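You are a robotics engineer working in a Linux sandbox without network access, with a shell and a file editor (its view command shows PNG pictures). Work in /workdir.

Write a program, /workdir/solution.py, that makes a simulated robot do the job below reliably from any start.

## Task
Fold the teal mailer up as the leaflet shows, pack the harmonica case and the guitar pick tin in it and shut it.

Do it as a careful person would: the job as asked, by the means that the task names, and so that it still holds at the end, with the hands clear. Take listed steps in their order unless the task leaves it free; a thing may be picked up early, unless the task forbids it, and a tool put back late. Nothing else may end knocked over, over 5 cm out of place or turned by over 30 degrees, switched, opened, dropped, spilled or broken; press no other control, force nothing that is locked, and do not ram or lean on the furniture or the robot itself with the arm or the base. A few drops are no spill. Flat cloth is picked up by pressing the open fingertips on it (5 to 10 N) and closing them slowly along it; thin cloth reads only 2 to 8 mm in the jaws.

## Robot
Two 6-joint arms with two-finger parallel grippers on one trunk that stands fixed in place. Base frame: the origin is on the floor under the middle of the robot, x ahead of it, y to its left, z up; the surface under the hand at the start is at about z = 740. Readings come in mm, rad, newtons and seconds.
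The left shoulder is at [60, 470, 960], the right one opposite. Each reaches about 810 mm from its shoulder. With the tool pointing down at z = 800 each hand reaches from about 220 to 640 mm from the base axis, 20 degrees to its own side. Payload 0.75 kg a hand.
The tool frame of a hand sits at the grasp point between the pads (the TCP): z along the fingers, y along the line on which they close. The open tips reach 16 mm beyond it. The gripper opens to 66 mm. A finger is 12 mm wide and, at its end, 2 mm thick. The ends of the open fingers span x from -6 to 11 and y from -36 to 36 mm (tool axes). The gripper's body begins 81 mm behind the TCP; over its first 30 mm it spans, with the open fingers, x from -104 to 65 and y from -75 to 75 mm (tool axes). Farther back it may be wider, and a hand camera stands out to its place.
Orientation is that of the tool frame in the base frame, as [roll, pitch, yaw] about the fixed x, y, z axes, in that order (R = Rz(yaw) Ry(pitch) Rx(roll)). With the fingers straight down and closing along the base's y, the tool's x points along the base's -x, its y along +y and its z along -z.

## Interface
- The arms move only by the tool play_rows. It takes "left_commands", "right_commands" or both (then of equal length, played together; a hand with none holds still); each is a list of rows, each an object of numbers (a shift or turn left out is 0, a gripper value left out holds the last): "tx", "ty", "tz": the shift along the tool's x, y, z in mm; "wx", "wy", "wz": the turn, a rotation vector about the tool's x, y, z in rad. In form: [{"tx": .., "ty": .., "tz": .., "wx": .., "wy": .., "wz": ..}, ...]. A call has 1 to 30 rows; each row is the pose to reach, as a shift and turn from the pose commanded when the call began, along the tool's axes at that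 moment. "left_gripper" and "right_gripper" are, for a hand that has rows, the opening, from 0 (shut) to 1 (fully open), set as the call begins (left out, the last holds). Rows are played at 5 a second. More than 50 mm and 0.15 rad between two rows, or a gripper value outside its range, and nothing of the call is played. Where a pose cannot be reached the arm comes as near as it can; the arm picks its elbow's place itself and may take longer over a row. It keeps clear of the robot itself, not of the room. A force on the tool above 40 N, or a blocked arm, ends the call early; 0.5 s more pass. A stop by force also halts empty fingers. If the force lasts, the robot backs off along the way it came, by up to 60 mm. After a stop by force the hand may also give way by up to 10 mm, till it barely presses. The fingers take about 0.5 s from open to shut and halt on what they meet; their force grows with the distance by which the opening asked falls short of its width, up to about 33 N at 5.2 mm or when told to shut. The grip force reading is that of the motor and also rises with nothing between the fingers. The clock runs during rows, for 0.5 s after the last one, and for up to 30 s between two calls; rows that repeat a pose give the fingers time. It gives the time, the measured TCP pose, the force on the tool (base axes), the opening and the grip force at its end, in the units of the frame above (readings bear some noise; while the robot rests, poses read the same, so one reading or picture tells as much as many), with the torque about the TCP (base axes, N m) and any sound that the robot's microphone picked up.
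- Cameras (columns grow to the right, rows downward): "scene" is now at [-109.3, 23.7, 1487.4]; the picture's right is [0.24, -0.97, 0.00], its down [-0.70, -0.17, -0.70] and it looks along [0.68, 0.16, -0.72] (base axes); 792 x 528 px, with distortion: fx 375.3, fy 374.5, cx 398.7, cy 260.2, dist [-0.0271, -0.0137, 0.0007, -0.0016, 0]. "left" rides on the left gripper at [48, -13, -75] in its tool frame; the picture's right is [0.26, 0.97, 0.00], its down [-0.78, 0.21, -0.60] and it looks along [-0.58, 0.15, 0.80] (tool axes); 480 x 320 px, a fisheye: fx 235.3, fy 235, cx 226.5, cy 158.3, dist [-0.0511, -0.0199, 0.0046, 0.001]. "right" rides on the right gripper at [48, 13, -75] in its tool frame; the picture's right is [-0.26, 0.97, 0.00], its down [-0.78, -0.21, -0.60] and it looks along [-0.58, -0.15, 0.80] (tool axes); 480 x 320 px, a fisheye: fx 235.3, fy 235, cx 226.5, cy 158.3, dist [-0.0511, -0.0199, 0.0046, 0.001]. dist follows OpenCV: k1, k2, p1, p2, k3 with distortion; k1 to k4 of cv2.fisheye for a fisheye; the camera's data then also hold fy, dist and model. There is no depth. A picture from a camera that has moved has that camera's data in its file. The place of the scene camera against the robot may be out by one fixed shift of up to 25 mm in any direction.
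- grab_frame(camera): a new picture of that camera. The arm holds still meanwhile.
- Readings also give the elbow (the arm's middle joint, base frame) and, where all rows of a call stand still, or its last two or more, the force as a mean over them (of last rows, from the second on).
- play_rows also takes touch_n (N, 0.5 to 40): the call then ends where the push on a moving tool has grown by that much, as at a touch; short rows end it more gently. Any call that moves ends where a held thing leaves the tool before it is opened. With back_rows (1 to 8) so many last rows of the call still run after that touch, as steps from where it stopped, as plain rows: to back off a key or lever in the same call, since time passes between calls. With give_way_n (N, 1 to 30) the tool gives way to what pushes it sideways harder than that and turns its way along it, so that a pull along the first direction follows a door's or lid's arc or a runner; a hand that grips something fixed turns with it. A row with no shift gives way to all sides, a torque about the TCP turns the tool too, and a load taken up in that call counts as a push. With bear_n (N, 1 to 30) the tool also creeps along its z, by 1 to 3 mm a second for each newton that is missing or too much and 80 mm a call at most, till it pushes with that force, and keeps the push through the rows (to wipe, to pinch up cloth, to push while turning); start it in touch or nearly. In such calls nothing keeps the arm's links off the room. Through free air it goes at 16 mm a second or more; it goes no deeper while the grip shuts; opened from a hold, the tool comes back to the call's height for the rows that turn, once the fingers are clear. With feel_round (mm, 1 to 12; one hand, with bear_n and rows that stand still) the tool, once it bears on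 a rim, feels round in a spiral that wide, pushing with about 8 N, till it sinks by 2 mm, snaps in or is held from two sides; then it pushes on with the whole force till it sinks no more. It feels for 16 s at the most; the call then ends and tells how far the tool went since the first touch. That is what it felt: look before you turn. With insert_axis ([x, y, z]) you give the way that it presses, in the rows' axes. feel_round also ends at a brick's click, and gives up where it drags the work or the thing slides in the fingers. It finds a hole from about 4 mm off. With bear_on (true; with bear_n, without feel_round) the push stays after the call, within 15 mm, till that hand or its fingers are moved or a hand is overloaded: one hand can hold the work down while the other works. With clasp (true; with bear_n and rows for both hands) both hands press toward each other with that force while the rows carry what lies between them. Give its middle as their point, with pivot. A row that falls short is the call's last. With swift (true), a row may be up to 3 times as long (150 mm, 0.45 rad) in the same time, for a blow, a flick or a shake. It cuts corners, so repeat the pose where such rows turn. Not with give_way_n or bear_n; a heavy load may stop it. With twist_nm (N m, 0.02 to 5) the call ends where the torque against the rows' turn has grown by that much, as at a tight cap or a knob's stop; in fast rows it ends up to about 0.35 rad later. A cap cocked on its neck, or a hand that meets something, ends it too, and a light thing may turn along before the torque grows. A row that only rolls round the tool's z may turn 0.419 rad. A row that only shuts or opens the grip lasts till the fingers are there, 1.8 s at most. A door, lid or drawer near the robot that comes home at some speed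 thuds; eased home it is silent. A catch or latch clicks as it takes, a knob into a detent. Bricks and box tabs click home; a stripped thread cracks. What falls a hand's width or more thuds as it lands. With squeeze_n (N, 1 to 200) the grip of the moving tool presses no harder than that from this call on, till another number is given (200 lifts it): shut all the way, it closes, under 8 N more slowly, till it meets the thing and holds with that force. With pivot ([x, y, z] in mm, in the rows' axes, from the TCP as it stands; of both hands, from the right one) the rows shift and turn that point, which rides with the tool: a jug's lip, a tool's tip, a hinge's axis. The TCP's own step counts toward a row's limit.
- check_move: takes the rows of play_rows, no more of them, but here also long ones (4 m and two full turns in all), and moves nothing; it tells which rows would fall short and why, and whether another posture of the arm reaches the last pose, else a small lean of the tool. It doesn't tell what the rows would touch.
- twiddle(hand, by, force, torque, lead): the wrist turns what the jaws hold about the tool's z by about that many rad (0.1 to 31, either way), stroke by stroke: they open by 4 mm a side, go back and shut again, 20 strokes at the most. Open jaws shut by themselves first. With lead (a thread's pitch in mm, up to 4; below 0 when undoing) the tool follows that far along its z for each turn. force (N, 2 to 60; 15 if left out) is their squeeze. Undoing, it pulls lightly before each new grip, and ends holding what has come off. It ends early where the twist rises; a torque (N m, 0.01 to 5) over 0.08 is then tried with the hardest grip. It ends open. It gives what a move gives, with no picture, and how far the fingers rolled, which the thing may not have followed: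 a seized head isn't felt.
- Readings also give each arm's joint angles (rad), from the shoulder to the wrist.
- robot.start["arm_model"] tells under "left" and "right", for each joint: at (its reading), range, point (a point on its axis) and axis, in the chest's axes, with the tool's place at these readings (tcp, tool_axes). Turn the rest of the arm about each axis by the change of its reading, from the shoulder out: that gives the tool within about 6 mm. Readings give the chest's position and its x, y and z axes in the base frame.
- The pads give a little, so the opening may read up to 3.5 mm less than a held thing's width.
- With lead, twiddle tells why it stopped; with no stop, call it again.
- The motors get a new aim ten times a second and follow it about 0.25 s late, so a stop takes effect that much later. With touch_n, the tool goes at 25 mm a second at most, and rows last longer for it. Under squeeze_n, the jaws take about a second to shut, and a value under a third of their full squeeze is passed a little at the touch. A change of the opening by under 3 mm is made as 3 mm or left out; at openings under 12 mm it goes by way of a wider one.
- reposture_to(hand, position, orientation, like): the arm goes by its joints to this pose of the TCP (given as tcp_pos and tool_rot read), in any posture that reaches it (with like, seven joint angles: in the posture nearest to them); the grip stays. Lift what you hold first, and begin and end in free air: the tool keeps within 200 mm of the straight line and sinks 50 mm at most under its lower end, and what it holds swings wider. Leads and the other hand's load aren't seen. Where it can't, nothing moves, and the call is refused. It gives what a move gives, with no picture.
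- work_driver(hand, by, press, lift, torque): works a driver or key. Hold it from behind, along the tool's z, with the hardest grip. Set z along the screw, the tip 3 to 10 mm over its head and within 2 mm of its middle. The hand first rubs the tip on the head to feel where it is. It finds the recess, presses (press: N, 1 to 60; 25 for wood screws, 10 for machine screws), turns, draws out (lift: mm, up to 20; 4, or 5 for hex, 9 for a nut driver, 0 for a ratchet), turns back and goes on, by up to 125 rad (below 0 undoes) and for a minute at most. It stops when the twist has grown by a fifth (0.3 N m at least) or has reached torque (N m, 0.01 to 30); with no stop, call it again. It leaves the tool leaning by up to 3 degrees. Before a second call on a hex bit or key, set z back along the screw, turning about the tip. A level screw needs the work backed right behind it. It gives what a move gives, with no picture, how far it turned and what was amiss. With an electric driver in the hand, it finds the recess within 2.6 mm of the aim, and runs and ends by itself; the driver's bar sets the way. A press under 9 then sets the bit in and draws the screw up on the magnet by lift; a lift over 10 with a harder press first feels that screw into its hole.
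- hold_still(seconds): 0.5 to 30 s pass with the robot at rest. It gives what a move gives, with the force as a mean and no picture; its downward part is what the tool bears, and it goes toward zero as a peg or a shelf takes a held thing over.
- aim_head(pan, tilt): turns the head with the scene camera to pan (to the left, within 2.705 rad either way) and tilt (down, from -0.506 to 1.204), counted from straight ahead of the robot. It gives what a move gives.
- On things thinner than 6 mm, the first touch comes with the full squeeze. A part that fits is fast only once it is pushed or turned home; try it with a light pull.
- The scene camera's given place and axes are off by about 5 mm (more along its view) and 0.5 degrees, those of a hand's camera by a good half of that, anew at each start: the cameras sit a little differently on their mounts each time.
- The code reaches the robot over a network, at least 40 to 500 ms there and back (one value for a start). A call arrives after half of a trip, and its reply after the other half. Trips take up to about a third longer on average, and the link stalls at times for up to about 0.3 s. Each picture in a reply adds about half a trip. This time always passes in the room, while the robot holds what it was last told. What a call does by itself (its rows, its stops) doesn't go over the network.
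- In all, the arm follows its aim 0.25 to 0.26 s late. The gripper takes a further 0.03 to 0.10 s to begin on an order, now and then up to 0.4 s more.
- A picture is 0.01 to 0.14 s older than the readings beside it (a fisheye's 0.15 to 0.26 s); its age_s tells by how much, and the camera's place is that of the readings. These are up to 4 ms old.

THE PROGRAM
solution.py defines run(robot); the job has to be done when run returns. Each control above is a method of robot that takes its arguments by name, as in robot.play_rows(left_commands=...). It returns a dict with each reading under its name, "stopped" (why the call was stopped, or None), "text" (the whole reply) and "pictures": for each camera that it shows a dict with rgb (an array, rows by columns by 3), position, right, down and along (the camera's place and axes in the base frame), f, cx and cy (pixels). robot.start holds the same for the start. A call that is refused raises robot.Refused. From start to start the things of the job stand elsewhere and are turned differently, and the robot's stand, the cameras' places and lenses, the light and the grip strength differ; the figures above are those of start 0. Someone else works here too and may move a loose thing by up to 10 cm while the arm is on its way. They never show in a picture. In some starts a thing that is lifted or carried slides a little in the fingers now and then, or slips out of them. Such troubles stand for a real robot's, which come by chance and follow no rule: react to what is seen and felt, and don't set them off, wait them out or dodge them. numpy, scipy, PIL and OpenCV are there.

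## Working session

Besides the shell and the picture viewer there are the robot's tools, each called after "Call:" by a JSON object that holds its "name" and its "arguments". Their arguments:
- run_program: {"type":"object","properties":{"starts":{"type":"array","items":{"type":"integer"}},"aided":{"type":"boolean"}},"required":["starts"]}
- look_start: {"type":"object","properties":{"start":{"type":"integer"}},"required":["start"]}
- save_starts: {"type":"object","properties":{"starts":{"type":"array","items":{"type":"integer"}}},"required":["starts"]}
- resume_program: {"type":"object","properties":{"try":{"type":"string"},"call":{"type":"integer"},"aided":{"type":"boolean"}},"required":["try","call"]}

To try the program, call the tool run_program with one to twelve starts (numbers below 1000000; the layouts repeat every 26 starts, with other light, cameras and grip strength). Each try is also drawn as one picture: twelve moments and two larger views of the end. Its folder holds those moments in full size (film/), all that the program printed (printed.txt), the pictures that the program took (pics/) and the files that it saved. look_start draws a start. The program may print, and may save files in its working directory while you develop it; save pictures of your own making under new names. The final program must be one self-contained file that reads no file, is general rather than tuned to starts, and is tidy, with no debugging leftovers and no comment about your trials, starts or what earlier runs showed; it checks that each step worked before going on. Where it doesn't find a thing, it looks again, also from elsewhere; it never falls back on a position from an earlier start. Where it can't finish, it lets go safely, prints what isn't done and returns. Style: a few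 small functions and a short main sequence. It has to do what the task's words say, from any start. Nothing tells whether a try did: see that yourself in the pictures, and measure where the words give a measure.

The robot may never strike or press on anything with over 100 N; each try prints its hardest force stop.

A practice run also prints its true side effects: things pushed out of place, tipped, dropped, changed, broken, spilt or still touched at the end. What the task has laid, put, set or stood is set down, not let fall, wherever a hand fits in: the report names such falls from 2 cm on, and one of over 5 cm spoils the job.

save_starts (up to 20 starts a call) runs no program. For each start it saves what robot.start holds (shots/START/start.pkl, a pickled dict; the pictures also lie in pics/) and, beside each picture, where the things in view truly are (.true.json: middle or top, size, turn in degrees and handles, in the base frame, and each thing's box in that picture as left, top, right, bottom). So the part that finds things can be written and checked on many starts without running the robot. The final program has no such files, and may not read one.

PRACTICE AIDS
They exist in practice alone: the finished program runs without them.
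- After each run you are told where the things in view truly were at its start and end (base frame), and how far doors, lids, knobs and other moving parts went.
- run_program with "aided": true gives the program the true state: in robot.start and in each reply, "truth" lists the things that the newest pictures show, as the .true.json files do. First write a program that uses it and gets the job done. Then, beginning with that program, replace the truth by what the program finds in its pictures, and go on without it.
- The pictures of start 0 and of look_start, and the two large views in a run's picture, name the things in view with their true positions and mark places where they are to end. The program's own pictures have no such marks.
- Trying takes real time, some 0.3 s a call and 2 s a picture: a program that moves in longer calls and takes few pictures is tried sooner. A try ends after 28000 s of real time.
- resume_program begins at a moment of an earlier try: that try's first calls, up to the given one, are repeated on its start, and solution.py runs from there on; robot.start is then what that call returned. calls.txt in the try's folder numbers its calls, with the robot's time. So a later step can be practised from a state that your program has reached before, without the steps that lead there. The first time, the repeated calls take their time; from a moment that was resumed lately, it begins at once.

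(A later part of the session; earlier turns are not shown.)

```bash
cd /workdir && cat f/d_arms.py
```

```text
# ---------------------------------------------------------------- moving

JOINT_STIFFNESS = np.array([55, 290, 230, 60, 110, 20]) * 1e3  # N mm per rad
ROW_KEYS = ("tx", "ty", "tz", "wx", "wy", "wz")


class Mishap(Exception):
    """A step didn't go as planned."""


def lean(ahead=0, outward=0, spin=0):
    """A tool pointing down, spun, and with its body leaning ahead and to its own side (degrees)."""
    return turn(np.radians([-outward, ahead, 0])) @ about("z", np.radians(spin)) @ np.diag([-1.0, 1, -1])


def spot(point, R, across=0):
    """The tool pose with the fingertip that is `across` mm outward of the jaws' middle at this point."""
    return pose(R, point - R @ (TIP + [0, across, 0]))


HOME = spot([330, 225, 140], lean(-10, 45, -10))
ROOM = on_table(0, 0, 0)


class Arm:
    """Where one arm truly is, and the commands that bring its soft, sticky joints to an aim."""

    def __init__(self, name, reply):
        self.name, self.s = name, SIDE[name]
        self.mirror = np.diag([1, self.s, 1, 1])
        self.offsets, self.way, self.trim = np.zeros(6), np.zeros(6), np.zeros((2, 6))
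        self.read(reply)
        self.reset()

    def read(self, reply):
        self.measured = pose(Rotation.from_euler("xyz", reply[self.name + "_tool_rot"]).as_matrix(),
                             reply[self.name + "_tcp_pos"])
        rounded = np.delete(reply[self.name + "_joint angles"], 2)
        exact = inverse(self.s, self.measured, rounded)
        self.joints = self.offsets + (rounded if exact is None or np.abs(exact - rounded).max() > 0.02 else exact)
        self.tool, self.width = forward(self.s, self.joints)[0], reply[self.name + "_width"]

    def relax(self):
        self.aim, self.planned = self.tool, self.joints

    def halt(self):
        """After a stop, the robot holds the arm where it is, against its sag."""
        self.command = forward(self.s, self.joints - self.offsets - self.sag_and_friction(self.joints)[0])[0]

    def reset(self):
        self.relax()
        self.halt()
        self.push = np.zeros(3)

    def posture(self, T, near):
        q = inverse(self.s, T, near)
        if q is None:
            raise Mishap(f"the {self.name} hand can't reach {T[:3, 3].round()}")
        return q

    def sag_and_friction(self, q):
        """How far the arm's weight and the friction keep each joint from its command."""
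        _, shoulder, elbow, wrist = forward(self.s, q)
        out = about("z", -self.s * q[0])[:, 0]
        load = -jacobian(self.s, q, [-20, 0, -100])[2]
        load[1:3] += np.array([0.3 * (elbow - shoulder) + 0.8 * (wrist - shoulder), 0.8 * (wrist - elbow)]) @ out
        return (load * [0, 19.5, 12, 40, 40, 0] * 1e-6 + self.trim[0],
                np.array([3.2, 3.5 + 0.012 * load[1], 6.5, 4.4, 4.2, 4.4]) * 1e-3 - self.trim[1])

    def command_for(self, T, push):
        """The next command on the way through T, ahead of it by the joints' sag, friction and the push (N)."""
        q = self.posture(T, self.planned)
        sag, friction = self.sag_and_friction(q)
        turning = np.abs(q - self.planned) > np.array([1, 1, 1.5, 3, 2, 4]) * 1e-3
        self.way = np.where(turning, np.sign(q - self.planned), self.way)
        self.aim, self.push, self.planned = T, push, np.where(turning, q, self.planned)
        lead = self.way * friction - sag + push @ jacobian(self.s, q, TIP) / JOINT_STIFFNESS
        return forward(self.s, q - self.offsets + lead)[0]

    def learn(self):
        """Trim the commands by what a move through free air has left over."""
        error = np.clip(self.joints - self.planned, -0.005, 0.005)
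        self.trim += 0.2 * np.array([error, error * self.way])
        self.planned = self.joints


class Hand:
    """One hand, or both as mirror images. Poses and pushes are in the mailer's frame, with v to the hand's own side."""

    def __init__(self, job, *arms):
        self.job, self.arms, self.arm, self.name = job, arms, arms[0], arms[0].name

    def named(self, panel):
        return panel if panel in PANELS else f"{self.name} {panel}"

    def angle(self, panel):
        return self.job.angles[self.named(panel)]

    def panel(self, panel, changes=()):
        """A panel's frame, as last seen but for these changed crease angles."""
        angles = {**self.job.angles, **{self.named(name): changes[name] for name in changes}}
        return self.arm.mirror @ folded(angles)[self.named(panel)] @ self.arm.mirror

    def to_base(self, arm, T, frame=None):
        return (self.job.frame if frame is None else frame) @ arm.mirror @ T @ arm.mirror

    def tip(self, across=0):
        return apply(self.arm.mirror @ inv(self.job.frame) @ self.arm.tool @ self.arm.mirror, TIP + [0, across, 0])

    def pushes(self, push):
        return {arm: push @ (self.job.frame @ arm.mirror)[:3, :3].T for arm in self.arms}

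    def swing(self, goal, frame=None):
        """Go there by the joints, through free air."""
        for arm in self.arms:
            self.job.swing(arm, self.to_base(arm, goal, frame))

    def home(self):
        self.swing(HOME, ROOM)
        if min(arm.width for arm in self.arms) < 60:
            self.grip(66)

    def go(self, *goals, push=(0, 0, 0), **options):
        """Go through the goals on straight lines, while the push changes evenly to this one."""
        self.job.go({arm: [self.to_base(arm, T) for T in goals] for arm in self.arms}, self.pushes(push), **options)

    def follow(self, path, pushes):
        self.job.play({arm: [self.to_base(arm, T) for T in path] for arm in self.arms}, self.pushes(pushes))

    def stay(self, push=(0, 0, 0), **options):
        self.job.go({arm: [arm.aim] for arm in self.arms}, self.pushes(push), step=5, **options)

    def relax(self):
        """Take the place where the hand has come to rest as its aim."""
        for arm in self.arms:
            arm.relax()

    def insist(self, limit=8):
        """Push harder, up to the limit (N), while a fingertip lags behind its aim."""
        for _ in range(3):
            pushes = {}
            for arm in self.arms:
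                lag, J = apply(arm.aim, TIP) - apply(arm.tool, TIP), jacobian(arm.s, arm.joints, TIP)
                push = arm.push + 0.8 * np.linalg.solve(J / JOINT_STIFFNESS @ J.T, lag)
                if np.linalg.norm(lag) > 3:
                    pushes[arm] = push * min(1, limit / np.linalg.norm(push))
            if pushes:
                self.job.go({arm: [arm.aim] for arm in pushes}, pushes, step=5, wait=1)

    def grip(self, width, squeeze=200):
        self.job.send({arm: [arm.command] for arm in self.arms}, width, squeeze_n=squeeze)

    def release(self, by=8):
        self.job.carrier = None
        self.grip(min(66, self.arm.width + by))

    def back_off(self, distance):
        self.job.go({arm: [backed(arm.aim, distance)] for arm in self.arms})


class Job:
    """The robot, and what is known of the mailer."""

    def __init__(self, robot):
        self.robot = robot
        self.arms = {name: Arm(name, robot.start) for name in SIDE}
        self.hands = {name: Hand(self, arm) for name, arm in self.arms.items()}
        self.both = Hand(self, *self.arms.values())
        self.camera_errors = dict.fromkeys(["scene", *SIDE], np.zeros(6))
        self.place, self.angles = np.zeros(3), dict.fromkeys(NAMES[1:], 0.0)
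        self.holder = self.held_at = self.carrier = self.picked_at = None
        self.clicks, self.lid_bend = 0, 76

    @property
    def frame(self):
        return on_table(*self.place)

    def take(self, reply, may_stop=False):
        self.clicks += str(reply.get("heard")).count("click")
        for arm in self.arms.values():
            arm.read(reply)
        if reply["stopped"] and not may_stop:
            for arm in self.arms.values():
                arm.reset()
            raise Mishap(reply["stopped"])

    def send(self, commands, grip=None, **options):
        """Play the commands. The robot stops when a panel slides out of the fingers; then go on from there."""
        commands = subdivided([arm.command for arm in commands], commands, (45, 0.14))
        count, played = max(map(len, commands.values())), 30
        for arm, poses in commands.items():
            options[arm.name + "_commands"] = [dict(zip(ROW_KEYS, twist(arm.command, T).tolist()))
                                               for T in poses[:played]]
            if grip is not None:
                options[arm.name + "_gripper"] = grip / 66
        reply = self.robot.play_rows(**options)
        for arm, poses in commands.items():
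            arm.command = poses[:played][-1]
        slid_out = not self.carrier and "left the tool" in str(reply["stopped"])
        self.take(reply, slid_out)
        if slid_out:
            played = min([count - 1, *map(int, re.findall(r"row (\d+)", reply["stopped"]))])
            for arm in self.arms.values():
                commands.setdefault(arm, [arm.command] * count)
                arm.halt()
        if played < count:
            self.send({arm: poses[played:] for arm, poses in commands.items()})

    def play(self, paths, pushes, grip=None):
        """Play each arm's path, a pose to a row, with a push for each row or one for all."""
        self.send({arm: list(map(arm.command_for, path, np.broadcast_to(pushes[arm], (len(path), 3))))
                   for arm, path in paths.items()}, grip)

    def go(self, goals, pushes=None, step=30, wait=0, grip=None):
        """Move the arms through their goals at `step` mm a row; long steps are for free air."""
        paths = subdivided([arm.aim for arm in goals], goals, (step, 0.1))
        paths = {arm: path + path[-1:] * wait for arm, path in paths.items()}
        self.play(paths, {arm: np.linspace(arm.push, pushes[arm] if pushes else 0, len(path) + 1)[1:]
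                          for arm, path in paths.items()}, grip)
        if step >= 20:
            for arm in goals:
                arm.learn()

    def swing(self, arm, goal):
        """Reposture to the goal; where that is refused, to a pose above it, and go down from there."""
        if np.abs(goal - arm.aim).max() < 1e-6:
            return
        aim = arm.aim
        for lift in (0, 40, 90):
            q = arm.posture(raised(goal, lift), EASY_WRIST)
            arm.way, arm.planned = np.sign(q - arm.joints), q
            T = arm.command_for(raised(goal, lift), np.zeros(3))
            orientation = Rotation.from_matrix(T[:3, :3]).as_euler("xyz")
            try:
                reply = self.robot.reposture_to(hand=arm.name, position=T[:3, 3].tolist(),
                                                orientation=orientation.tolist(), like=np.insert(q, 2, 0).tolist())
            except self.robot.Refused:
                arm.aim, arm.planned = aim, arm.joints
                continue
            arm.command = T
            self.take(reply)
            arm.planned = arm.joints
            return self.go({arm: [goal]}) if lift else None
        raise Mishap(f"the {arm.name} arm finds no way to {goal[:3, 3].round()}")

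    def wait(self, seconds):
        self.take(self.robot.hold_still(seconds=seconds))

    def view(self, camera):
        view = View(self.robot.grab_frame(camera=camera)["pictures"][camera])
        if camera in SIDE:
            view.place = self.arms[camera].tool @ inv(self.arms[camera].measured) @ view.place
        view.place = moved(view.place, self.camera_errors[camera])
        return view

    def look(self, *doubtful):
        """See where the mailer is and how it is folded; the doubtful creases may be at any angle."""
        views = [self.view(camera) for camera in self.camera_errors if camera != self.holder]
        for lost in (False, True):
            place = search_mailer(views[0], self.angles, self.place[2]) if lost else self.place
            if place is None:
                break
            place, angles = track_mailer(views, place, self.angles, doubtful)
            confirmed, contradicted = support(views, place, angles)
            if confirmed > 30 + 2 * contradicted:
                self.place, self.angles = place, angles
                return
        raise Mishap("the mailer isn't seen as expected")

    def safe_height(self, name):
        """The height above the mailer from which this hand clears its side on the way home."""
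        return 190 if self.angles[name + " outer"] > 20 and self.angles[name + " inner"] < 60 else 110

    def hold(self, name, point, R, push=(0, 0, -16)):
        """Press the mailer down at this point with a hand's shut fingers, and keep it so."""
        if self.holder == name and np.allclose(point, self.held_at):
            return
        self.let_go()
        hand, before, T = self.hands[name], self.place, spot(point, R)
        hand.grip(0)
        hand.swing(backed(T, self.safe_height(name) - point[2]))
        hand.go(raised(T, 9))
        hand.go(raised(T, -1), step=5)
        hand.relax()
        hand.stay(push, wait=2)
        self.holder, self.held_at = name, point
        self.look()
        if (np.abs(self.place - before) > [15, 15, 0.12]).any():
            raise Mishap("the mailer has moved")

    def let_go(self):
        if self.holder:
            hand, self.holder = self.hands[self.holder], None
            hand.stay(wait=1)
            hand.back_off(self.safe_height(hand.name) - self.held_at[2])
            hand.home()

    def withdraw(self):
        """Put back what is carried, let go of everything and bring the hands home."""
        if self.carrier and self.arms[self.carrier].width > 15:
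            arm = self.arms[self.carrier]
            clear = raised(arm.aim, max(0, TABLE + 115 - arm.aim[2, 3]))
            self.go({arm: [clear, raised(self.picked_at, 85), raised(self.picked_at, 2)]}, step=15)
        for name, hand in self.hands.items():
            if name != self.holder and np.abs(hand.arm.tool - hand.to_base(hand.arm, HOME, ROOM)).max() > 25:
                hand.relax()
                hand.release()
                hand.back_off(90)
            if name != self.holder:
                hand.home()
        self.let_go()
```

```bash
cd /workdir && sed -n 1,400p f/e_steps.py
```

```text
# ---------------------------------------------------------------- getting ready

WORK_X = 412  # where the mailer is folded: within reach, and clear of the robot's base plate
PACK_X = 398  # where it is packed and shut
PLATE_X = 185
PARKING = np.array([420, 425])  # where an item waits: off the hands' way, and well behind the table's edge
SURVEY = [(340, 240, 90, 30, 30, -80), (340, 90, 130, -10, -20, -120), (420, 50, 110, -40, -10, 10),
          (350, 30, 190, 30, 70, 80), (380, 300, 160, -20, 50, 120)]
LOOKOUTS = [spot([390, 420, 170], lean(10, 0, -20)), spot([290, 370, 170], lean(20, 0, -20)),
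            spot([400, 260, 170], lean(5, 5, -20))]


def find_blank(job):
    """Turn the head until it sees the flat blank. Gives that view and the blank's rough place."""
    for pan in (0.0, 0.5, -0.5):
        job.robot.aim_head(pan=pan, tilt=0.95)
        scene = job.view("scene")
        place = search_mailer(scene, {}, 0)
        if place is not None:
            return scene, place
    raise Mishap("no flat mailer is seen")


def survey(job):
    """Look at the flat blank from several sides, to learn its place and the errors of arms and cameras."""
    job.both.home()
    (_, before), shots = find_blank(job), []
    for name, hand in job.hands.items():
        for T in [spot(s[:3], lean(*s[3:])) for s in SURVEY] + [HOME]:
            hand.swing(T, ROOM)
            shots.append((name, hand.arm.joints, job.view(name)))
    scene, place = find_blank(job)
    if (np.abs(place - before) > [7, 7, 0.05]).any():
        raise Mishap("the mailer has moved")
    place, offsets, errors = fit_robot(scene, shots, place)
    scene.place = moved(scene.place, errors["scene"])
    if support([scene], place, {}) @ [1, -3] < 80:
        raise Mishap("what is seen doesn't fit the flat mailer")
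    job.place, job.camera_errors = place, errors
    for name, arm in job.arms.items():
        arm.offsets = offsets[name]
    job.wait(0.5)
    job.both.relax()


def locate(hand, item):
    """The item's place, as the head sees it, or else a hand from above its side of the table."""
    job = hand.job
    place = find_item(job.view("scene"), item)
    for seeker in (hand, job.hands[OTHER[hand.name]]):
        for T in LOOKOUTS:
            if place is None:
                seeker.swing(T, ROOM)
                place = find_item(job.view(seeker.name), item)
        if place is None or seeker is not hand:
            seeker.home()
    if place is None:
        raise Mishap(f"the {item} isn't seen")
    return place


def grasp_pose(arm, place, height):
    """The most upright grasp across the item that is in reach and keeps the hand's body off the base plate."""
    body = [(18, 75, -85), (18, -75, -85), (-27, 75, -85), (-27, -75, -85), (60, 0, -80), (-104, 0, -110)]
    grasps = []
    for spin in (0, 180):
        for tilt in range(-40, 41, 10):
            T = on_table(*place) @ spot([0, 0, height], lean(tilt, 0, spin))
            q = inverse(arm.s, T, EASY_WRIST)
            if q is not None and inverse(arm.s, raised(T, 110), q) is not None:
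                crowding = max(0, PLATE_X + 45 - apply(T, body)[:, 0].min())
                grasps.append((abs(tilt) + 2 * crowding + 5 * abs(q[5] + 0.5), T))
    if not grasps:
        raise Mishap(f"the {arm.name} hand can't reach the item")
    return min(grasps, key=lambda grasp: grasp[0])[1]


def pick(hand, item, place):
    """Take hold of the item where it lies. Gives the tool's pose in the item's frame."""
    job, arm, (_, width, height) = hand.job, hand.arm, ITEMS[item][1]
    hand.grip(66)
    for _ in range(3):
        job.swing(arm, raised(grasp_pose(arm, place, height - 11), 70))
        guess, place = place, find_item(job.view(hand.name), item)
        if place is None:
            hand.home()
            place = locate(hand, item)
        if np.linalg.norm((place - guess)[:2]) < 15:
            break
    T = grasp_pose(arm, place, height - 11)
    if (np.abs(twist(arm.aim, raised(T, 70))) > [20] * 3 + [0.3] * 3).any():
        job.swing(arm, raised(T, 70))
    job.go({arm: [raised(T, 22)]})
    job.go({arm: [T]}, step=10)
    hand.grip(0, squeeze=20)
    if abs(arm.width - width) > 5:
        raise Mishap(f"the {item} isn't in the fingers")
    job.carrier, job.picked_at, held = hand.name, T, inv(on_table(*place)) @ arm.tool
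    return pose(p=[0, -apply(held, TIP)[1], 0]) @ held


def park(hand, item):
    """Carry the item, just above the table, to where the hands won't sweep."""
    job, arm = hand.job, hand.arm
    place = locate(hand, item)
    if np.linalg.norm(place[:2] - PARKING * [1, arm.s]) < 40:
        return hand.home()
    pick(hand, item, place)
    start = arm.aim
    end = pose(p=[*(PARKING * [1, arm.s] - apply(start, TIP)[:2]), 0]) @ start
    job.go({arm: [raised(start, 16), raised(end, 16)]}, step=15)
    job.go({arm: [raised(end, 2)]}, step=5)
    hand.release(20)
    job.go({arm: [raised(end, 90)]})
    if find_item(job.view(hand.name), item) is None:
        raise Mishap(f"the {item} isn't where it was put")
    hand.home()


def slide(job, goal, spots, stance=(12, -25), press=9):
    """Press on the mailer with each hand at the handiest of these spots, and slide it to the goal (x, y, yaw)."""
    def awkwardness(point):
        return abs(apply(job.frame, point)[0] - 360) + 0.6 * abs(point[0])

    def over(arm, place, height=0):
        x, y, z = apply(on_table(*place), contacts[arm])
        R = lean(np.interp(x, [300, 400], [8, -14]), *stance)
        return arm.mirror @ spot([x, arm.s * y, z + height], R) @ arm.mirror

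    job.let_go()
    contacts = {arm: min(([u, arm.s * v, z] for u, v, z in spots), key=awkwardness) for arm in job.arms.values()}
    job.both.grip(0)
    for arm in contacts:
        job.swing(arm, over(arm, job.place, 60))
    job.go({arm: [over(arm, job.place, 9)] for arm in contacts})
    job.go({arm: [over(arm, job.place, -1)] for arm in contacts}, step=4)
    job.both.stay([0, 0, -6], wait=1)
    job.both.relax()
    contacts = {arm: apply(inv(job.frame) @ arm.tool, TIP) for arm in contacts}
    job.both.stay([0, 0, -press], wait=press // 2)
    path = np.linspace(job.place, goal, 3 + int(np.linalg.norm((goal - job.place) * [1, 1, 200]) / 10))
    tips = {arm: np.array([apply(on_table(*place), point) for place in path]) for arm, point in contacts.items()}
    job.play({arm: [over(arm, place) for place in path] for arm in contacts},
             {arm: 2.7 * unit(np.diff(tips[arm], axis=0, prepend=tips[arm][:1])) - [0, 0, 9] for arm in contacts})
    job.place = goal
    job.both.insist()
    job.both.stay(wait=1)
    job.both.back_off(60)
    job.both.home()
    job.look()


def square(job, x=WORK_X, slack=1.0):
    """Have the mailer lie straight, this far ahead."""
    for leeway in (1, 1, 1, 1.5, 1.5):
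        if (np.abs(job.place - [x, 0, 0]) < max(slack, leeway) * np.array([11, 25, 0.07])).all():
            return
        flat_ears = [(u, 108, 3) for u, wall in ((-85, "front"), (85, "back")) if job.angles[wall] < 10]
        if is_locked(job.angles, "left inner"):
            seat_sides(job)
        else:
            slide(job, np.array([x, 0.0, 0.0]), [(0, 125, 3), *flat_ears])
    raise Mishap("the mailer doesn't slide")


# ---------------------------------------------------------------- folding
# A crease that is held bent for some seconds keeps about this share of the bend, so walls are bent well past upright.

KEPT = 0.575


def expect(job, panel, low, high):
    if not low <= job.angles[panel] <= high:
        raise Mishap(f"the {panel} stands at {job.angles[panel]:.0f} degrees")


def expect_card(hand, panel):
    if not 1 < hand.arm.width < 7:
        raise Mishap(f"the {panel} isn't in the fingers")


def spring(panel, angle, rest):
    """The moment (N mm) that holds a crease at this angle."""
    _, (du, _), _, outline = PANELS[panel]
    return 0.042 * np.ptp(outline, axis=0)[abs(du)] * max(0, angle - max(rest, 0.52 * angle - 2))


def bend(hand, panel, start, peak, point, tool, across=0, yielding=lambda angle: {}):
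    """Push a panel round its crease to the peak angle, hold it there and ease it back.

    At each angle, the fingertip bears on the panel at point(angle), the tool is turned as tool(angle),
    and other creases give way as yielding(angle).
    """
    _, (du, dv), crease, _ = PANELS[hand.named(panel)]

    def sweep(angles, rest):
        frames = [hand.panel(panel, {panel: a, **yielding(a)}) for a in angles]
        hand.follow([spot(apply(M, point(a)), tool(a), across) for a, M in zip(angles, frames)],
                    [M[:3, 2] * spring(hand.named(panel), a, rest) / (np.dot(point(a), [du, abs(dv), 0]) - crease)
                     for a, M in zip(angles, frames)])

    sweep(steps(start, peak), hand.angle(panel))
    rest = hand.job.angles[hand.named(panel)] = max(hand.angle(panel), KEPT * peak)
    hand.job.wait(5)
    sweep(steps(peak, rest - 14), rest)


def flick(hand, panel, edge, creases, peak, force):
    """Lift a flat panel's free edge by friction: bear on it with a fingertip and follow its arc."""
    def frame(angle):
        return hand.panel(panel, {**dict.fromkeys(NAMES[1:], 0), **dict.fromkeys(creases, angle / len(creases))})

    def at(angle, out=0, z=0):
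        return spot(apply(frame(angle), edge + [0, out, z]) + found, lean(0, 8), 33)

    found, angles = 0, [1, 3, 7, *steps(7, peak, 8)]
    hand.swing(at(0, 4, 45))
    hand.go(at(0, 4, 10), grip=66)
    hand.go(at(0, 4, -0.7), step=4)
    hand.relax()
    found = (hand.tip(33) - edge) * [1, 0, 1]
    hand.go(at(0), push=[0, -force, -1], step=10, wait=2)
    hand.relax()
    found = hand.tip(33) - edge
    hand.follow([at(a) for a in angles], [-force * frame(a)[:3, 1] for a in angles])
    hand.go(at(peak, 15, 0.5), step=16)


def get_under(hand, panel, u, v, creases, peak, force):
    """Slip the outer fingertip under the flat panel whose edge is at (u, v)."""
    def at(out, z, tilt):
        return spot([u, v + out, z], lean(0, tilt), 33)

    for tries in range(3):
        if tries != 1 or sum(map(hand.angle, creases)) < 7:
            flick(hand, panel, np.array([u, v, 0]), creases, peak, force)
        hand.go(at(8, 22, 35), at(6, 8, 52))
        hand.go(at(6, 2.5, 54), step=4)
        hand.go(at(-20, 3, 58), push=[0, -1.5, 0.5], step=6)
        if hand.tip(33)[1] < v - 8:
            return
        hand.go(at(6, 3, 52), at(20, 25, 45), step=15)
        hand.job.look(hand.named(panel))
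    raise Mishap(f"the finger doesn't get under the {hand.named(panel)}")


def raise_wall(hand, wall, peak):
    """Lift the front or back wall off the table by way of its ear, and pinch the ear straight again."""
    def at(angle, width=66):
        M = hand.panel(wall, {wall: angle})
        point = [d * np.interp(angle, [4, 30], [100, 108]), np.interp(angle, [4, 20], [90, 72]), 0]
        swivel = -d * np.interp(angle, [10, 45], [0, 29 - 9 * d])
        tilt = np.interp(angle, [4, 40, 60, 80], [58, 86, 86, 96])
        return M @ spot(point, about("z", np.radians(swivel)) @ lean(0, tilt), width / 2)

    def push(angle):
        return hand.panel(wall, {wall: angle})[:3, 2] * spring(wall, angle, 0) / 54

    job, d, ear = hand.job, PANELS[wall][1][0], hand.named(wall + " ear")
    get_under(hand, ear, 88 * d, 134, [ear], 36, 6)
    hand.go(at(4), push=[0, -1.5, 1], step=7)
    angles = steps(4, peak - 12)
    hand.follow(list(map(at, angles)), list(map(push, angles)))
    for width in (44, 22, 0):
        hand.go(at(peak - width / 6, width), push=0.8 * push(peak), step=15, grip=width)
    job.angles.update({wall: KEPT * peak, ear: 3})
    job.wait(3)
    hand.grip(66)
    hand.go(*map(at, steps(peak - 30, KEPT * peak - 12)), step=15)
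    hand.back_off(75)
    hand.home()
    job.look(wall, ear)
    expect(job, wall, 30, 95)


def raise_back(hand):
    """Lay the blank straight, as far ahead as the leaflet allows, and lift its back wall."""
    job = hand.job
    square(job, np.clip(free_depth(job.view("scene")) - 300, 322, WORK_X))
    crowded = job.place[0] < 365
    job.hold("right", [-22 if crowded else 0, 20, 3], lean(-3, 15, -45) if crowded else lean(-20, 15, 0))
    raise_wall(hand, "back", 82)


def fold_back(hand):
    """Lift the back wall, then bend it over by the lid, which stays upright and so ends leaning back."""
    def pinch(back, lid, v=66):
        M = hand.panel("lid", {"back": back, "lid": lid})
        return M @ spot([174, v, MID], about("z", -0.24) @ lean(0, np.interp(back, [35, 62], [72, 90])))

    def drive(backs, lids, back_rest, lid_rest):
        moments = [spring("back", a, back_rest) + spring("lid", -b, -lid_rest) for a, b in zip(backs, lids)]
        hand.follow(list(map(pinch, backs, lids)),
                    [hand.panel("back", {"back": a})[:3, 2] * moment / 65 for a, moment in zip(backs, moments)])

    job = hand.job
    if job.angles["back"] < 30:
        raise_back(hand)
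    square(job, WORK_X - 4, slack=1.1)
    job.hold("right", [-25, 20, 3], lean(-31, 22, 25))
    back, lid = job.angles["back"], job.angles["lid"]
    hand.swing(pinch(back, lid, 165))
    hand.go(pinch(back, lid), pinch(max(back, 62), lid), step=15, grip=66)
    hand.grip(0)
    expect_card(hand, "lid")
    backs = np.r_[steps(max(back, 62), 150), steps(150, 161, 2.5)]
    drive(backs, np.minimum(lid, 75 - backs), back, lid)
    job.angles.update({"back": 89, "lid": -47, "left back ear": -43, "right back ear": -43})
    job.wait(8)
    backs = steps(161, 94)
    drive(backs, np.interp(backs, [94, 161], [-48, -86]), 94, -48)
    hand.grip(40)
    hand.back_off(100)
    hand.home()
    job.look("left back ear", "right back ear")
    expect(job, "back", 84, 100)


def fold_front(hand):
    """Lift the front wall, then bend it over with the shut fingers."""
    def point(angle):
        return [-110, 41, np.interp(angle, [45, 80], [-6, 0])]

    def tool(angle):
        return lean(*(np.interp(angle, [40, 140], ends) for ends in ((-18, -43), (11, 25), (-17, -29))))

    job = hand.job
    square(job, slack=1.3)
    if job.angles["front"] < 30:
        job.hold("right", [0, 25, 3], lean(-8, 14, 10))
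        raise_wall(hand, "front", 92)
    job.hold("right", [31, 45, 3], lean(-18, 2), push=[-2, 0, -16])
    start = job.angles["front"] - 12
    T = spot(apply(hand.panel("front", {"front": start}), point(start + 12)), tool(start + 12))
    hand.swing(backed(T, 70))
    hand.go(T, step=20, grip=0)
    bend(hand, "front", start, 147, point, tool)
    job.angles.update({"left front ear": -37, "right front ear": -37})
    hand.back_off(70)
    hand.home()
    job.look("left front ear", "right front ear")
    expect(job, "front", 82, 100)


def crimp_ear(hand, wall):
    """Sweep an ear round with one finger and crimp it flat against its wall, which the other finger backs.

    Tells whether both layers of card were between the fingers.
    """
    def at(out, inward, width, rise=5, roll=12 * (wall == "back")):
        R = about("y", np.radians(roll)) @ about("z", -0.47 * d) @ lean(0, 90, 90 - 90 * d)
        return M @ spot([d * (75 + rise), 85 + out, MID + inward], R, -d * width / 2)

    def push(angle):
        return M[:3, :3] @ [0, -sind(angle), cosd(angle)] * spring(ear, angle, start) / 50

    job, ear, d = hand.job, hand.named(wall + " ear"), PANELS[wall][1][0]
    M, start = hand.panel(wall), job.angles[ear]
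    behind = 48 * sind(min(start, 0)) - 20
    hand.swing(at(85, behind, 0, 25))
    hand.go(at(26, behind, 0, 4), step=20, grip=0)
    hand.go(at(28, behind / 2 - 10, 0, 2), at(33, -20, 0, 0), push=0.7 * push(0), step=10)
    hand.grip(50)
    angles = steps(8, 80, 9)
    hand.follow([at(38 * cosd(a), 38 * sind(a), 50, min(7, a / 5)) for a in angles],
                [push(a) + [0, 0, 1.5] for a in angles])
    hand.insist()
    hand.go(at(-10, 40, 50), push=push(100), step=7)
    hand.grip(36, squeeze=15)
    hand.go(at(-20, 35, 36), at(-30, 36, 36), push=push(135) * [0.3, 0.6, 0], step=7)
    for width in (26, 16):
        hand.go(at(-30, width - 2, width), step=9, grip=width)
    hand.go(at(-29, 5, 6, roll=0), step=9, wait=12, grip=0)
    crimped = 4.5 < hand.arm.width < 9
    job.angles[ear] = 100
    for out, width in ((-29, 14), (-29, 22), (-26, 30), (-20, 38)):
        hand.go(at(out, width + 1, width), step=9, grip=width)
    hand.go(at(-10, 41, 40), at(20, 41, 40), at(70, 41, 40, 25), step=12)
    hand.home()
    return crimped


def fold_ear(hand, wall):
    job, ear = hand.job, hand.named(wall + " ear")
    if job.angles[ear] >= 88:
        return
    square(job, slack=1.5)
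    steady(hand)
    crimped = crimp_ear(hand, wall)
    job.look(ear)
    expect(job, ear, 70 if crimped else 88, 120)


def steady(hand):
    """Have the other hand hold the mailer down in the middle."""
    hand.job.hold(OTHER[hand.name], [0, 15, 3], lean(-14, 10, 6))


def raise_side(hand):
    """Lift a side's long flap and bend it up. The pinch covers its inner crease, so that the next one gives first."""
```

```bash
cd /workdir && sed -n 401,900p f/e_steps.py; cat f/a_kin.py f/b_model.py
```

```text
    def at(outer, top, width=0, v=152):
        return hand.panel("top", {"outer": outer, "top": top}) @ spot([0, v, MID], lean(0, 90), width / 2)

    def push(outer):
        return hand.panel("outer", {"outer": outer})[:3, 2] * min(3, outer / 12)

    job = hand.job
    if hand.angle("outer") > 38:
        return
    if all(job.angles[side + " outer"] < 10 for side in SIDE):
        square(job, slack=1.8)
    steady(hand)
    get_under(hand, "inner", 0, 224, ["top", "inner"], 68, 5)
    hand.go(at(6, 26, 32, 196), push=[0, -1, 1], step=8, grip=32)
    hand.go(at(18, 20, 32), push=[0, -1, 1], step=7)
    hand.go(at(18, 20, 14), push=[0, -0.5, 1], step=6, grip=14)
    hand.insist(4)
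    hand.go(at(18, 20), step=6, wait=2, grip=0)
    expect_card(hand, hand.named("inner"))
    hand.follow([at(20 - top / 10, top) for top in steps(20, 78)], np.zeros(3))
    job.wait(1)
    angles = steps(12, 87, 4)
    hand.follow([at(a, 91 - 1.07 * a) for a in angles], list(map(push, angles)))
    hand.insist(6)
    job.angles.update({hand.named("outer"): 50, hand.named("top"): 12, hand.named("inner"): 5})
    job.wait(3)
    hand.go(at(68, 5), at(50, 12), step=6)
    hand.grip(26)
    hand.back_off(90)
    hand.home()
    job.look(hand.named("outer"))
    expect(job, hand.named("outer"), 35, 80)


def astride(v, z, tilt, width):
    """The pose of a hand astride its side wall, with the outer fingertip at (v, z)."""
    return spot([-8, v, z], lean(-8, tilt), width / 2)


def click_tabs(job):
    """Pinch each inner wall against its outer wall and press it down into the slots."""
    hands = job.both
    hands.go(astride(93, 20, 8, 32), astride(94, 6, 6, 32), push=[0, -2, -2], step=6, grip=32)
    hands.go(astride(89, 14, 5, 10), step=6, wait=4, grip=0)
    for hand in job.hands.values():
        if hand.arm.width > 13:  # its tabs stick on the base: rock the inner finger up
            hand.go(astride(89, 12, 14, 20), astride(89, 14, 5, 10), step=2, wait=2)
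    hands.grip(0, squeeze=16)
    hands.go(astride(88, 8, 3, 10), push=[0, 0, -10], step=2, wait=14)
    hands.stay(wait=2)


def fold_sides(job):
    """With both hands, stand the outer walls up, turn the inner walls in over the ears and click their tabs home."""
    hands = job.both
    way_in = [astride(*stop, 55) for stop in ((200, 42, 65), (140, 42, 65), (98, 48, 60), (95, 48, 15), (95, 38, 15))]
    job.let_go()
    job.look()
    hands.grip(55)
    hands.swing(astride(225, 60, 65, 55))
    hands.go(way_in[0])
    hands.go(*way_in[1:3], push=[0, -3, 0], step=12)
    hands.go(*way_in[3:], push=[0, -2, -4], step=8)
    hands.go(astride(95, 38, 12, 32), push=[0, -2, -4], step=6, wait=1, grip=32)
    click_tabs(job)
    if job.clicks < 4:
        click_tabs(job)
    thickness = max(arm.width for arm in hands.arms)
    for name in SIDE:
        job.angles = with_side(job.angles, name, LOCKED)
    hands.grip(20)
    hands.go(astride(95, 24, 8, 36), step=6, grip=36)
    hands.go(astride(97, 48, 15, 55), step=8, grip=55)
    hands.go(*way_in[2::-1], step=15)
    hands.home()
    job.look()
    for name in SIDE:
        expect(job, name + " inner", 80, 100)
    if thickness > 11.5:
        raise Mishap("an inner wall is short of its slots")


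def seat_sides(job):
    """Press on the side walls' tops, so that the tabs sit fast, and draw the mailer a little nearer."""
    slide(job, np.array([PACK_X, 0.0, 0.0]), [(0, 77, 68)], stance=(56, 0), press=16)


def drive_flap(hand, peak, rest):
    """Pinch the tuck flap from the side, bring lid and flap to the peak angles, and let them go at the rest angles."""
    def pinch(angles, v=55):
        return hand.panel("flap", dict(zip(("lid", "flap"), angles))) @ spot([266, v, MID], lean(0, 90, 180))

    job = hand.job
    start = job.angles["lid"], job.angles["flap"]
    hand.swing(pinch(start, 150))
    hand.grip(30)
    hand.go(pinch(start), step=20)
    hand.grip(0)
    expect_card(hand, "flap")
    hand.go(*map(pinch, np.linspace(start, peak, 20)), step=15)
    hand.insist()
    job.angles["lid"], job.angles["flap"] = rest
    job.wait(4)
    hand.go(*map(pinch, np.linspace(peak, rest, 10)), step=15)
    hand.grip(22)
    hand.back_off(95)
    hand.home()
    job.look("lid", "flap")


def fold_flap(hand):
    square(hand.job, PACK_X, slack=1.7)
    steady(hand)
    lid = hand.angle("lid")
    drive_flap(hand, (lid - 15, 106), (lid, 56))
    expect(hand.job, "flap", 42, 75)


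def fold_wing(hand):
    """Bend a lid wing forward with the finger that is behind it."""
    def yielding(angle):
        return {"back": np.interp(angle, [0, 10], [back, 90]),
                "lid": lid + np.interp(angle, [0, 15, 40, 70, 102], [0, 8, 14, 13, 8])}

    square(hand.job, PACK_X, slack=1.7)
    steady(hand)
    R, back, lid = hand.panel("lid")[:3, :3] @ lean(0, 86), hand.angle("back"), hand.angle("lid")
    T = spot(apply(hand.panel("wing"), [166, 115, -14]), R, 33)
    hand.swing(backed(T, 50))
    hand.go(T, step=20)
    bend(hand, "wing", hand.angle("wing") - 10, 104, lambda angle: [166, 115, 0], lambda angle: R, 33, yielding)
    hand.back_off(70)
    hand.home()
    hand.job.look(hand.named("wing"))
    expect(hand.job, hand.named("wing"), 40, 80)


# ---------------------------------------------------------------- packing and shutting
# The items lie side by side. The tin goes in at the middle and is pushed to the front; the harmonica case
# goes in behind it, tilted to keep the fingers off the back wall. For each: (u, v) of its front edge, and the tilt.

BEDS = {"guitar pick tin": (-19, -32, -4), "harmonica case": (12.5, 15, -22)}
TUCKED = 163  # lid and flap together are bent at least this far when the flap is behind the front wall


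def look_inside(hand, item):
    """The u of the item's front and rear edges in the mailer and the v of its middle, or None."""
    hand.swing(spot([-10, 35, 105], lean(-5, -8, -90)))
    hand.grip(66)
    return find_packed(hand.job.view(hand.name), item, hand.job.frame)


def find_inside(hand, item):
    extent = look_inside(hand, item)
    if extent is None:
        raise Mishap(f"the {item} isn't seen in the mailer")
    return extent


def put_in(hand, item):
    """Fetch the item, lift it over the side wall and set it down in its bed."""
    job, arm, (u, v, tilt), width = hand.job, hand.arm, BEDS[item], ITEMS[item][1][1]
    held = pick(hand, item, locate(hand, item))
    bed = pose(about("y", np.radians(tilt)), [u, v, 5]) @ pose(p=[width / 2, 0, 0])
    T = max((bed @ pose(about("z", yaw)) @ held for yaw in (np.pi / 2, -np.pi / 2)), key=lambda T: arm.s * T[1, 0])
    job.go({arm: [raised(arm.aim, 20), job.frame @ pose(p=[-30, 220 * arm.s, 22]) @ T]}, step=20)
    job.look()
    over_the_wall = [-30, 200 * arm.s, 80], [-30, 0, 80], [tilt, 0, 70], [0, 0, 28]
    job.go({arm: [job.frame @ pose(p=by) @ T for by in over_the_wall]}, step=20)
    job.go({arm: [job.frame @ T]}, step=7)
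    hand.release()
    hand.back_off(90)


def pack(hand, item):
    hand.job.let_go()
    square(hand.job, PACK_X, slack=1.7)
    if look_inside(hand, item) is None:
        hand.home()
        put_in(hand, item)
        find_inside(hand, item)
    hand.home()
    hand.job.look()


def push_forward(hand, item):
    """Push the item toward the front wall, leaving room for the tuck flap."""
    _, rear, v = find_inside(hand, item)
    end = rear + 5.5
    for _ in range(3):
        if rear > 3:
            end -= rear
            behind = spot([min(38, rear + 14), hand.arm.s * v, 12], lean(-18, 0, -90))
            ahead = spot([max(end, -3), hand.arm.s * v, 12], lean(-5, 0, -90))
            hand.grip(0)
            hand.go(raised(behind, 80), raised(behind, 25))
            hand.go(behind, ahead, step=5)
            hand.go(pose(p=[6, 0, 12]) @ ahead, pose(p=[-12, 0, 90]) @ ahead, step=19)
            _, rear, v = find_inside(hand, item)
    hand.home()
    hand.job.look()
    if rear > 6:
        raise Mishap(f"the {item} doesn't slide forward")


def hold_by_wall(job, u):
    """Hold the mailer down with the flank of the right fingers on the side wall."""
    job.hold("right", [u, 80, 69], lean(-5, 70))


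def raise_lid(hand):
    """Have the lid stand upright."""
    job, lid, flap = hand.job, hand.angle("lid"), hand.angle("flap")
    if lid < -15:
        square(job, PACK_X, slack=1.5)
    if not -15 <= lid <= 28:
        hold_by_wall(job, -35)
        drive_flap(hand, (26, flap + 12) if lid < 0 else (-8, flap), (4, flap))
        job.let_go()
    expect(job, "lid", -15, 28)


def tuck_wings(job):
    """With one finger of each hand on a wing and the other behind the lid, lower it until the wings are inside."""
    def at(lid, wing, width):
        point = apply(hands.panel("wing", {"lid": lid, "wing": wing}), [195, 108, 0])
        return spot(point, hands.panel("lid", {"lid": lid})[:3, :3] @ lean(0, 115, 180), width / 2)

    def push(lid, wing):
        return (hands.panel("wing", {"lid": lid, "wing": wing})[:3, 2] * spring("left wing", wing, rest) / 31
                + hands.panel("lid", {"lid": lid})[:3, 2] * (1 + spring("lid", lid, start) / 148) * (lid > start))

    hands = job.both
    job.look()
    start, rest = job.angles["lid"], min(job.angles["left wing"], job.angles["right wing"], 68)
    hands.grip(52)
    hands.swing(backed(at(start, rest - 15, 52), 45))
    hands.go(at(start, rest - 15, 52), step=20)
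    wings, lids = steps(rest - 15, 103, 7), steps(start, 57, 4)
    hands.follow([at(start, wing, 52) for wing in wings], [push(start, wing) for wing in wings])
    hands.go(at(start, 103, 36), push=push(start, 103), step=4, grip=36)
    hands.follow([at(lid, 103, 36) for lid in lids], [push(lid, 103) for lid in lids])
    job.angles.update({"lid": 45, "left wing": 88, "right wing": 88})


def set_lid_ajar(job):
    """Let the wings go and bend the lid on, so far that it springs back only to half shut and keeps them inside."""
    def at(lid, width=66):
        return hands.panel("lid", {"lid": lid}) @ spot([197, 58, 0], lean(0, 132, 180), -width / 2)

    def push(lid):
        return 1.4 * hands.panel("lid", {"lid": lid})[:3, 2]

    hands, lids = job.both, steps(58, job.lid_bend, 3)
    for width in (36, 50, 66):
        hands.go(at(58, width), push=push(58), step=5, grip=width)
    hands.follow(list(map(at, lids)), list(map(push, lids)))
    job.wait(6)
    hands.go(*map(at, steps(job.lid_bend, 40, 9)), step=5)
    hands.back_off(70)
    hands.home()
    job.look("lid")
    job.lid_bend += np.clip(45 - job.angles["lid"], -12, 8)
    expect(job, "lid", 34, 58)


def tuck_flap(hand):
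    """Straddle the lid's front edge: one finger bends the flap in behind the front wall, the other lowers the lid."""
    def on_flap(lid, flap, width):
        point = apply(hand.panel("flap", {"lid": lid, "flap": flap}), [263, -45, 0])
        return spot(point, tool(np.interp(lid, [50, 66], [20, 30])), -width / 2)

    def on_lid(lid, width=66):
        return spot(apply(hand.panel("lid", {"lid": lid}), [185, -45, 0]), tool(10), width / 2)

    def tool(tilt):
        return about("y", np.radians(-tilt)) @ lean(0, 22, -90)

    def push(lid, flap):
        return hand.panel("flap", {"lid": lid, "flap": flap})[:3, 2] * np.interp(flap, [rest, 100], [0, 4])

    job = hand.job
    hold_by_wall(job, -5)
    start, rest = job.angles["lid"], job.angles["flap"]
    level = min(start + 5, 48)
    path = np.linspace((start, rest - 7), (level, 124), 15)
    hand.swing(raised(backed(on_flap(start, rest - 15, 66), 20), 25))
    hand.go(on_flap(start, rest - 15, 66), step=20)
    hand.follow([on_flap(*angles, 66) for angles in path], [push(*angles) for angles in path])
    hand.go(on_flap(level + 2, 124, 44), push=[3.2, 0, -2.7], step=6, grip=44)
    hand.follow([on_flap(lid, 123, 44) for lid in steps(level + 2, 66, 2)], [2.5, 0, -3.5])
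    hand.go(on_lid(68, 44), push=[0, 0, -4], step=5)
    hand.go(on_lid(69), on_lid(75), push=[0, 0, -4], step=6, grip=66)
    job.let_go()
    hand.follow([on_lid(lid) for lid in steps(75, 90, 2)], [0, 0, -8])
    hand.stay([0, 0, -14], wait=5)
    job.angles.update({"lid": 91, "flap": 88})
    hand.stay(wait=1)
    hand.back_off(70)
    hand.home()
    job.look("lid", "flap")


def press_lid(hand):
    """Press the lid home near its front edge."""
    job, angles = hand.job, steps(hand.angle("lid") - 10, 90, 3)
    path = [spot(apply(hand.panel("lid", {"lid": a}), [200, 0, 0]), lean(-15, 12, -25)) for a in angles]
    hand.grip(0)
    hand.swing(raised(path[0], 30))
    hand.follow(path, [[0, 0, -min(7, k)] for k in range(len(path))])
    hand.stay([0, 0, -17], wait=10)
    job.angles.update({"lid": 91, "flap": 88})
    hand.stay(wait=1)
    hand.back_off(70)
    hand.home()
    job.look("lid")


def is_shut(hand):
    """Look along the mailer's top: does the lid lie level with the walls?"""
    hand.go(spot([10, 150, 60], lean(0, 70, -58)), wait=2)
    gap = lid_gap(hand.job.view(hand.name), hand.job.frame)
    hand.back_off(50)
    hand.home()
    return gap < 3


def shut(hand):
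    job = hand.job
    if job.angles["lid"] + job.angles["flap"] < TUCKED:
        raise_lid(hand)
        tuck_wings(job)
        set_lid_ajar(job)
        tuck_flap(hand)
        expect(job, "flap", TUCKED - job.angles["lid"], 125)
    for _ in range(2):
        if is_shut(hand):
            return
        press_lid(hand)
    raise Mishap("the lid doesn't stay down")


"""Fold the teal mailer, pack the harmonica case and the pick tin, and shut it."""
import re

import cv2
import numpy as np
from scipy.spatial.transform import Rotation

# ---------------------------------------------------------------- geometry (mm)

SIDE = {"left": 1, "right": -1}
OTHER = {"left": "right", "right": "left"}
TABLE = 740.0


def turn(vector):
    return cv2.Rodrigues(np.asarray(vector, float))[0]


def about(axis, angle):
    return turn(angle * np.eye(3)["xyz".index(axis)])


def pose(R=np.eye(3), p=(0, 0, 0)):
    T = np.eye(4)
    T[:3, :3], T[:3, 3] = R, p
    return T


def on_table(x, y, yaw):
    return pose(about("z", yaw), [x, y, TABLE])


def inv(T):
    return pose(T[:3, :3].T, -T[:3, :3].T @ T[:3, 3])


def apply(T, points):
    return np.asarray(points, float) @ T[:3, :3].T + T[:3, 3]


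def raised(T, height):
    return pose(p=[0, 0, height]) @ T


def backed(T, distance):
    return T @ pose(p=[0, 0, -distance])


def unit(v):
    return v / (np.linalg.norm(v, axis=-1, keepdims=True) + 1e-9)


def twist(A, B):
    """The shift and rotation vector from A to B, along A's axes."""
    D = inv(A) @ B
    return np.r_[D[:3, 3], Rotation.from_matrix(D[:3, :3]).as_rotvec()]


def moved(T, by):
    return T @ pose(turn(by[3:]), by[:3])


def subdivided(starts, goals, limits):
    """Paths of equal length from the starts through the goals, in steps within the limits (mm, rad)."""
    paths = {key: [start] for key, start in zip(goals, starts)}
    for stage in zip(*goals.values()):
        legs = np.array([twist(path[-1], goal) for path, goal in zip(paths.values(), stage)])
        count = 1 + int((np.linalg.norm(legs.reshape(-1, 2, 3), axis=2) / limits).max())
        for path, leg in zip(paths.values(), legs):
            path += [moved(path[-1], leg * (k + 1) / count) for k in range(count)]
    return {key: path[1:] for key, path in paths.items()}


def sind(degrees):
    return np.sin(np.radians(degrees))


def cosd(degrees):
    return np.cos(np.radians(degrees))


def steps(start, end, size=5):
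    return np.linspace(start, end, int(abs(end - start) / size) + 2)[1:]


# ---------------------------------------------------------------- arm kinematics

SHOULDER = np.array([60.0, 470.0, 960.0])
UPPER_ARM, UPPER_BEND, FOREARM, HAND = 305.94, 0.1974, 300.0, 199.7
JOINT_RANGE = np.array([[-3.05, -1.81, 0.04, -3.05, -1.83, -3.05], [3.05, 1.22, 3.10, 3.05, 2.19, 3.05]])
TOOL_ON_WRIST = about("y", np.pi / 2)
EASY_WRIST = np.array([0, 0, 0, 0, 0.6, 0])
TIP = np.array([3.0, 0, 16])


def forward(s, q):
    """Tool pose, and the places of shoulder, elbow and wrist, for the arm on side s."""
    shoulder = SHOULDER * [1, s, 1]
    R = about("z", -s * q[0])
    elbow = shoulder + UPPER_ARM * R @ [np.sin(q[1] + UPPER_BEND), 0, np.cos(q[1] + UPPER_BEND)]
    R = R @ about("y", q[1] + q[2] - np.pi / 2)
    wrist = elbow + FOREARM * R[:, 0]
    R = R @ about("x", -s * q[3]) @ about("y", q[4]) @ about("x", -s * q[5])
    return pose(R @ TOOL_ON_WRIST, wrist + HAND * R[:, 0]), shoulder, elbow, wrist


def inverse(s, T, near):
    """The joint angles closest to `near` that put the tool at T, or None."""
    d = T[:3, 3] - HAND * T[:3, 2] - SHOULDER * [1, s, 1]
    reach = np.linalg.norm(d)
    if not 120 < reach < UPPER_ARM + FOREARM - 1:
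        return None
    azimuth = np.arctan2(d[1], d[0])
    lean = np.arccos(d[2] / reach) - np.arccos((UPPER_ARM**2 + reach**2 - FOREARM**2) / (2 * UPPER_ARM * reach))
    bend = np.arccos((reach**2 - UPPER_ARM**2 - FOREARM**2) / (2 * UPPER_ARM * FOREARM))
    M = (about("z", azimuth) @ about("y", lean + bend - np.pi / 2)).T @ T[:3, :3] @ TOOL_ON_WRIST.T
    postures = [np.array([-s * azimuth, lean - UPPER_BEND, bend + UPPER_BEND,
                          -s * np.arctan2(flip * M[1, 0], -flip * M[2, 0]), flip * np.arccos(np.clip(M[0, 0], -1, 1)),
                          -s * np.arctan2(flip * M[0, 1], flip * M[0, 2])]) for flip in (1, -1)]
    q = min(postures, key=lambda q: np.abs(q - near).sum())
    return q if (JOINT_RANGE[0] < q).all() and (q < JOINT_RANGE[1]).all() else None


def jacobian(s, q, point):
    """How a point of the tool moves with each joint."""
    T, shoulder, elbow, wrist = forward(s, q)
    across, fore = about("z", -s * q[0])[:, 1], unit(wrist - elbow)
    axes = [[0, 0, -s], across, across, -s * fore, turn(-s * q[3] * fore) @ across, -s * T[:3, 2]]
    return np.cross(axes, apply(T, point) - np.array([shoulder, shoulder, elbow, wrist, wrist, wrist])).T


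# ---------------------------------------------------------------- the mailer
# Its frame lies under the middle of the base: u toward the lid, v to the left, z up.
# Crease angles are in degrees, 0 on the flat blank, positive toward the inside.

MID = 1.5  # half the card's thickness


def blank_panels():
    """For each panel: the panel it hangs on, its direction from the crease, the crease's distance, its outline."""
    def whole(half):
        return half + [(u, -v) for u, v in half[::-1]]

    panels = {"base": (None, (0, 0), 0, whole([(-54, 88.3), (54, 88.3)])),
              "front": ("base", (-1, 0), 54, whole([(-107, 4), (-118, 11), (-118, 85), (-54, 85)])),
              "back": ("base", (1, 0), 54, whole([(54, 85), (119, 85)])),
              "lid": ("back", (1, 0), 119, whole([(119, 77), (223.4, 77)])),
              "flap": ("lid", (1, 0), 223.4, whole([(223.4, 72.1), (264, 72.1), (276.5, 66.5), (282, 55)]))}
    ear = [(57.5, 85), (57.5, 134), (101.3, 134), (115.2, 110), (116.4, 85)]
    wing = [(122, 77), (123.3, 86.7), (140, 112.7), (166, 132.4), (198.7, 132.4), (217.5, 77)]
    for hand, s in SIDE.items():
        for name, parent, crease, outline in (
                ("outer", "base", 88.3, [(-55.2, 88.3), (-55.2, 153.3), (55.2, 153.3), (55.2, 88.3)]),
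                ("top", hand + " outer", 153.3, [(-51, 153.3), (-50.7, 160), (50.7, 160), (51, 153.3)]),
                ("inner", hand + " top", 160, [(-50.7, 160), (-48, 223.2), (48, 223.2), (50.7, 160)]),
                ("back ear", "back", 85, ear),
                ("front ear", "front", 85, [(-u, v) for u, v in ear[::-1]]),
                ("wing", "lid", 77, wing)):
            panels[f"{hand} {name}"] = (parent, (0, s), crease, [(u, s * v) for u, v in outline[::s]])
    return panels


PANELS = blank_panels()
NAMES = list(PANELS)
LOCKED = {"outer": 90, "top": 90, "inner": 90, "front ear": 90, "back ear": 90}
SPRUNG = {"outer": 50, "top": 48, "inner": 62}


def with_side(angles, side, state):
    return {**angles, **{f"{side} {panel}": angle for panel, angle in state.items()}}


def is_locked(angles, name):
    """Whether this crease belongs to a side wall whose tabs are home."""
    side, _, panel = name.partition(" ")
    return panel in LOCKED and angles[side + " inner"] + angles[side + " top"] > 170


def folded(angles):
    """For each panel, the move from its place in the flat blank to its place at these crease angles."""
    frames = {"base": np.eye(4)}
    for name in NAMES[1:]:
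        parent, (du, dv), crease, _ = PANELS[name]
        R = turn(np.radians(angles.get(name, 0)) * np.array([dv, -du, 0]))
        pivot = np.array([du * crease, dv * crease, MID])
        frames[name] = frames[parent] @ pose(R, pivot - R @ pivot)
    return frames


class Outline:
    """Sample points along the panels' borders, and which of them show as edges of the teal."""

    def __init__(self):
        self.map = np.full((600, 600), 255, np.uint8)
        rows = []
        for index, name in enumerate(NAMES):
            corners = np.array(PANELS[name][3], float)
            cv2.fillPoly(self.map, [np.round(corners + 300).astype(np.int32)], index)
            for a, b in zip(corners, np.roll(corners, -1, 0)):
                count, (du, dv) = max(1, int(np.linalg.norm(b - a) / 6)), unit(b - a)
                rows += [[*(a + (b - a) * (k + 0.5) / count), MID, -dv, du, 0, index] for k in range(count)]
        rows = np.array(rows)
        self.points, self.outward, self.panel = rows[:, :3], rows[:, 3:6], rows[:, 6].astype(int)
        self.cut = self.panel_at(self.points + 2.5 * self.outward) == 255

    def panel_at(self, points):
        cells = np.clip(points[..., :2] + 300.5, 0, 599).astype(int)
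        return self.map[cells[..., 1], cells[..., 0]]

    def place(self, frames, which, points):
        """Where these samples are once their panels are folded."""
        T = np.array(list(frames.values()))[self.panel[which]]
        return np.einsum("nij,nj->ni", T[:, :3, :3], points) + T[:, :3, 3]

    def depth(self, frames, eye, rays):
        """How far each ray goes until it meets card."""
        nearest = np.full(len(rays), np.inf)
        for index, T in enumerate(frames.values()):
            start, along = apply(inv(T), eye), rays @ T[:3, :3]
            t = (MID - start[2]) / (along[:, 2] + 1e-9)
            hit = (t > 0) & (self.panel_at(start + t[:, None] * along) == index)
            nearest[hit] = np.minimum(nearest[hit], t[hit])
        return nearest

    def seen_from(self, frames, eye):
        """The samples where teal ends against the room or a brown cut edge: index, point, outward way."""
        sight = self.points - np.array([apply(inv(T), eye) for T in frames.values()])[self.panel]
        away = unit(np.cross(np.cross(self.outward, [0, 0, 1]), sight))
        away *= np.sign((away * self.outward).sum(1))[:, None]
        points = self.points + MID * np.where(self.cut[:, None], -np.sign(sight) * [0, 0, 1], away)
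        rays, past = (self.place(frames, slice(None), points + gap * away) - eye for gap in (0, 6))
        shown = self.depth(frames, eye, unit(rays)) > np.linalg.norm(rays, axis=1) - 4
        against_room = np.isinf(self.depth(frames, eye, unit(past))) & (np.abs(unit(sight)[:, 2]) > 0.1)
        brown = self.cut & ((unit(sight) * self.outward).sum(1) < -0.3)
        which = np.flatnonzero(shown & (against_room | brown))
        return which, points[which], away[which]


OUTLINE = Outline()
```

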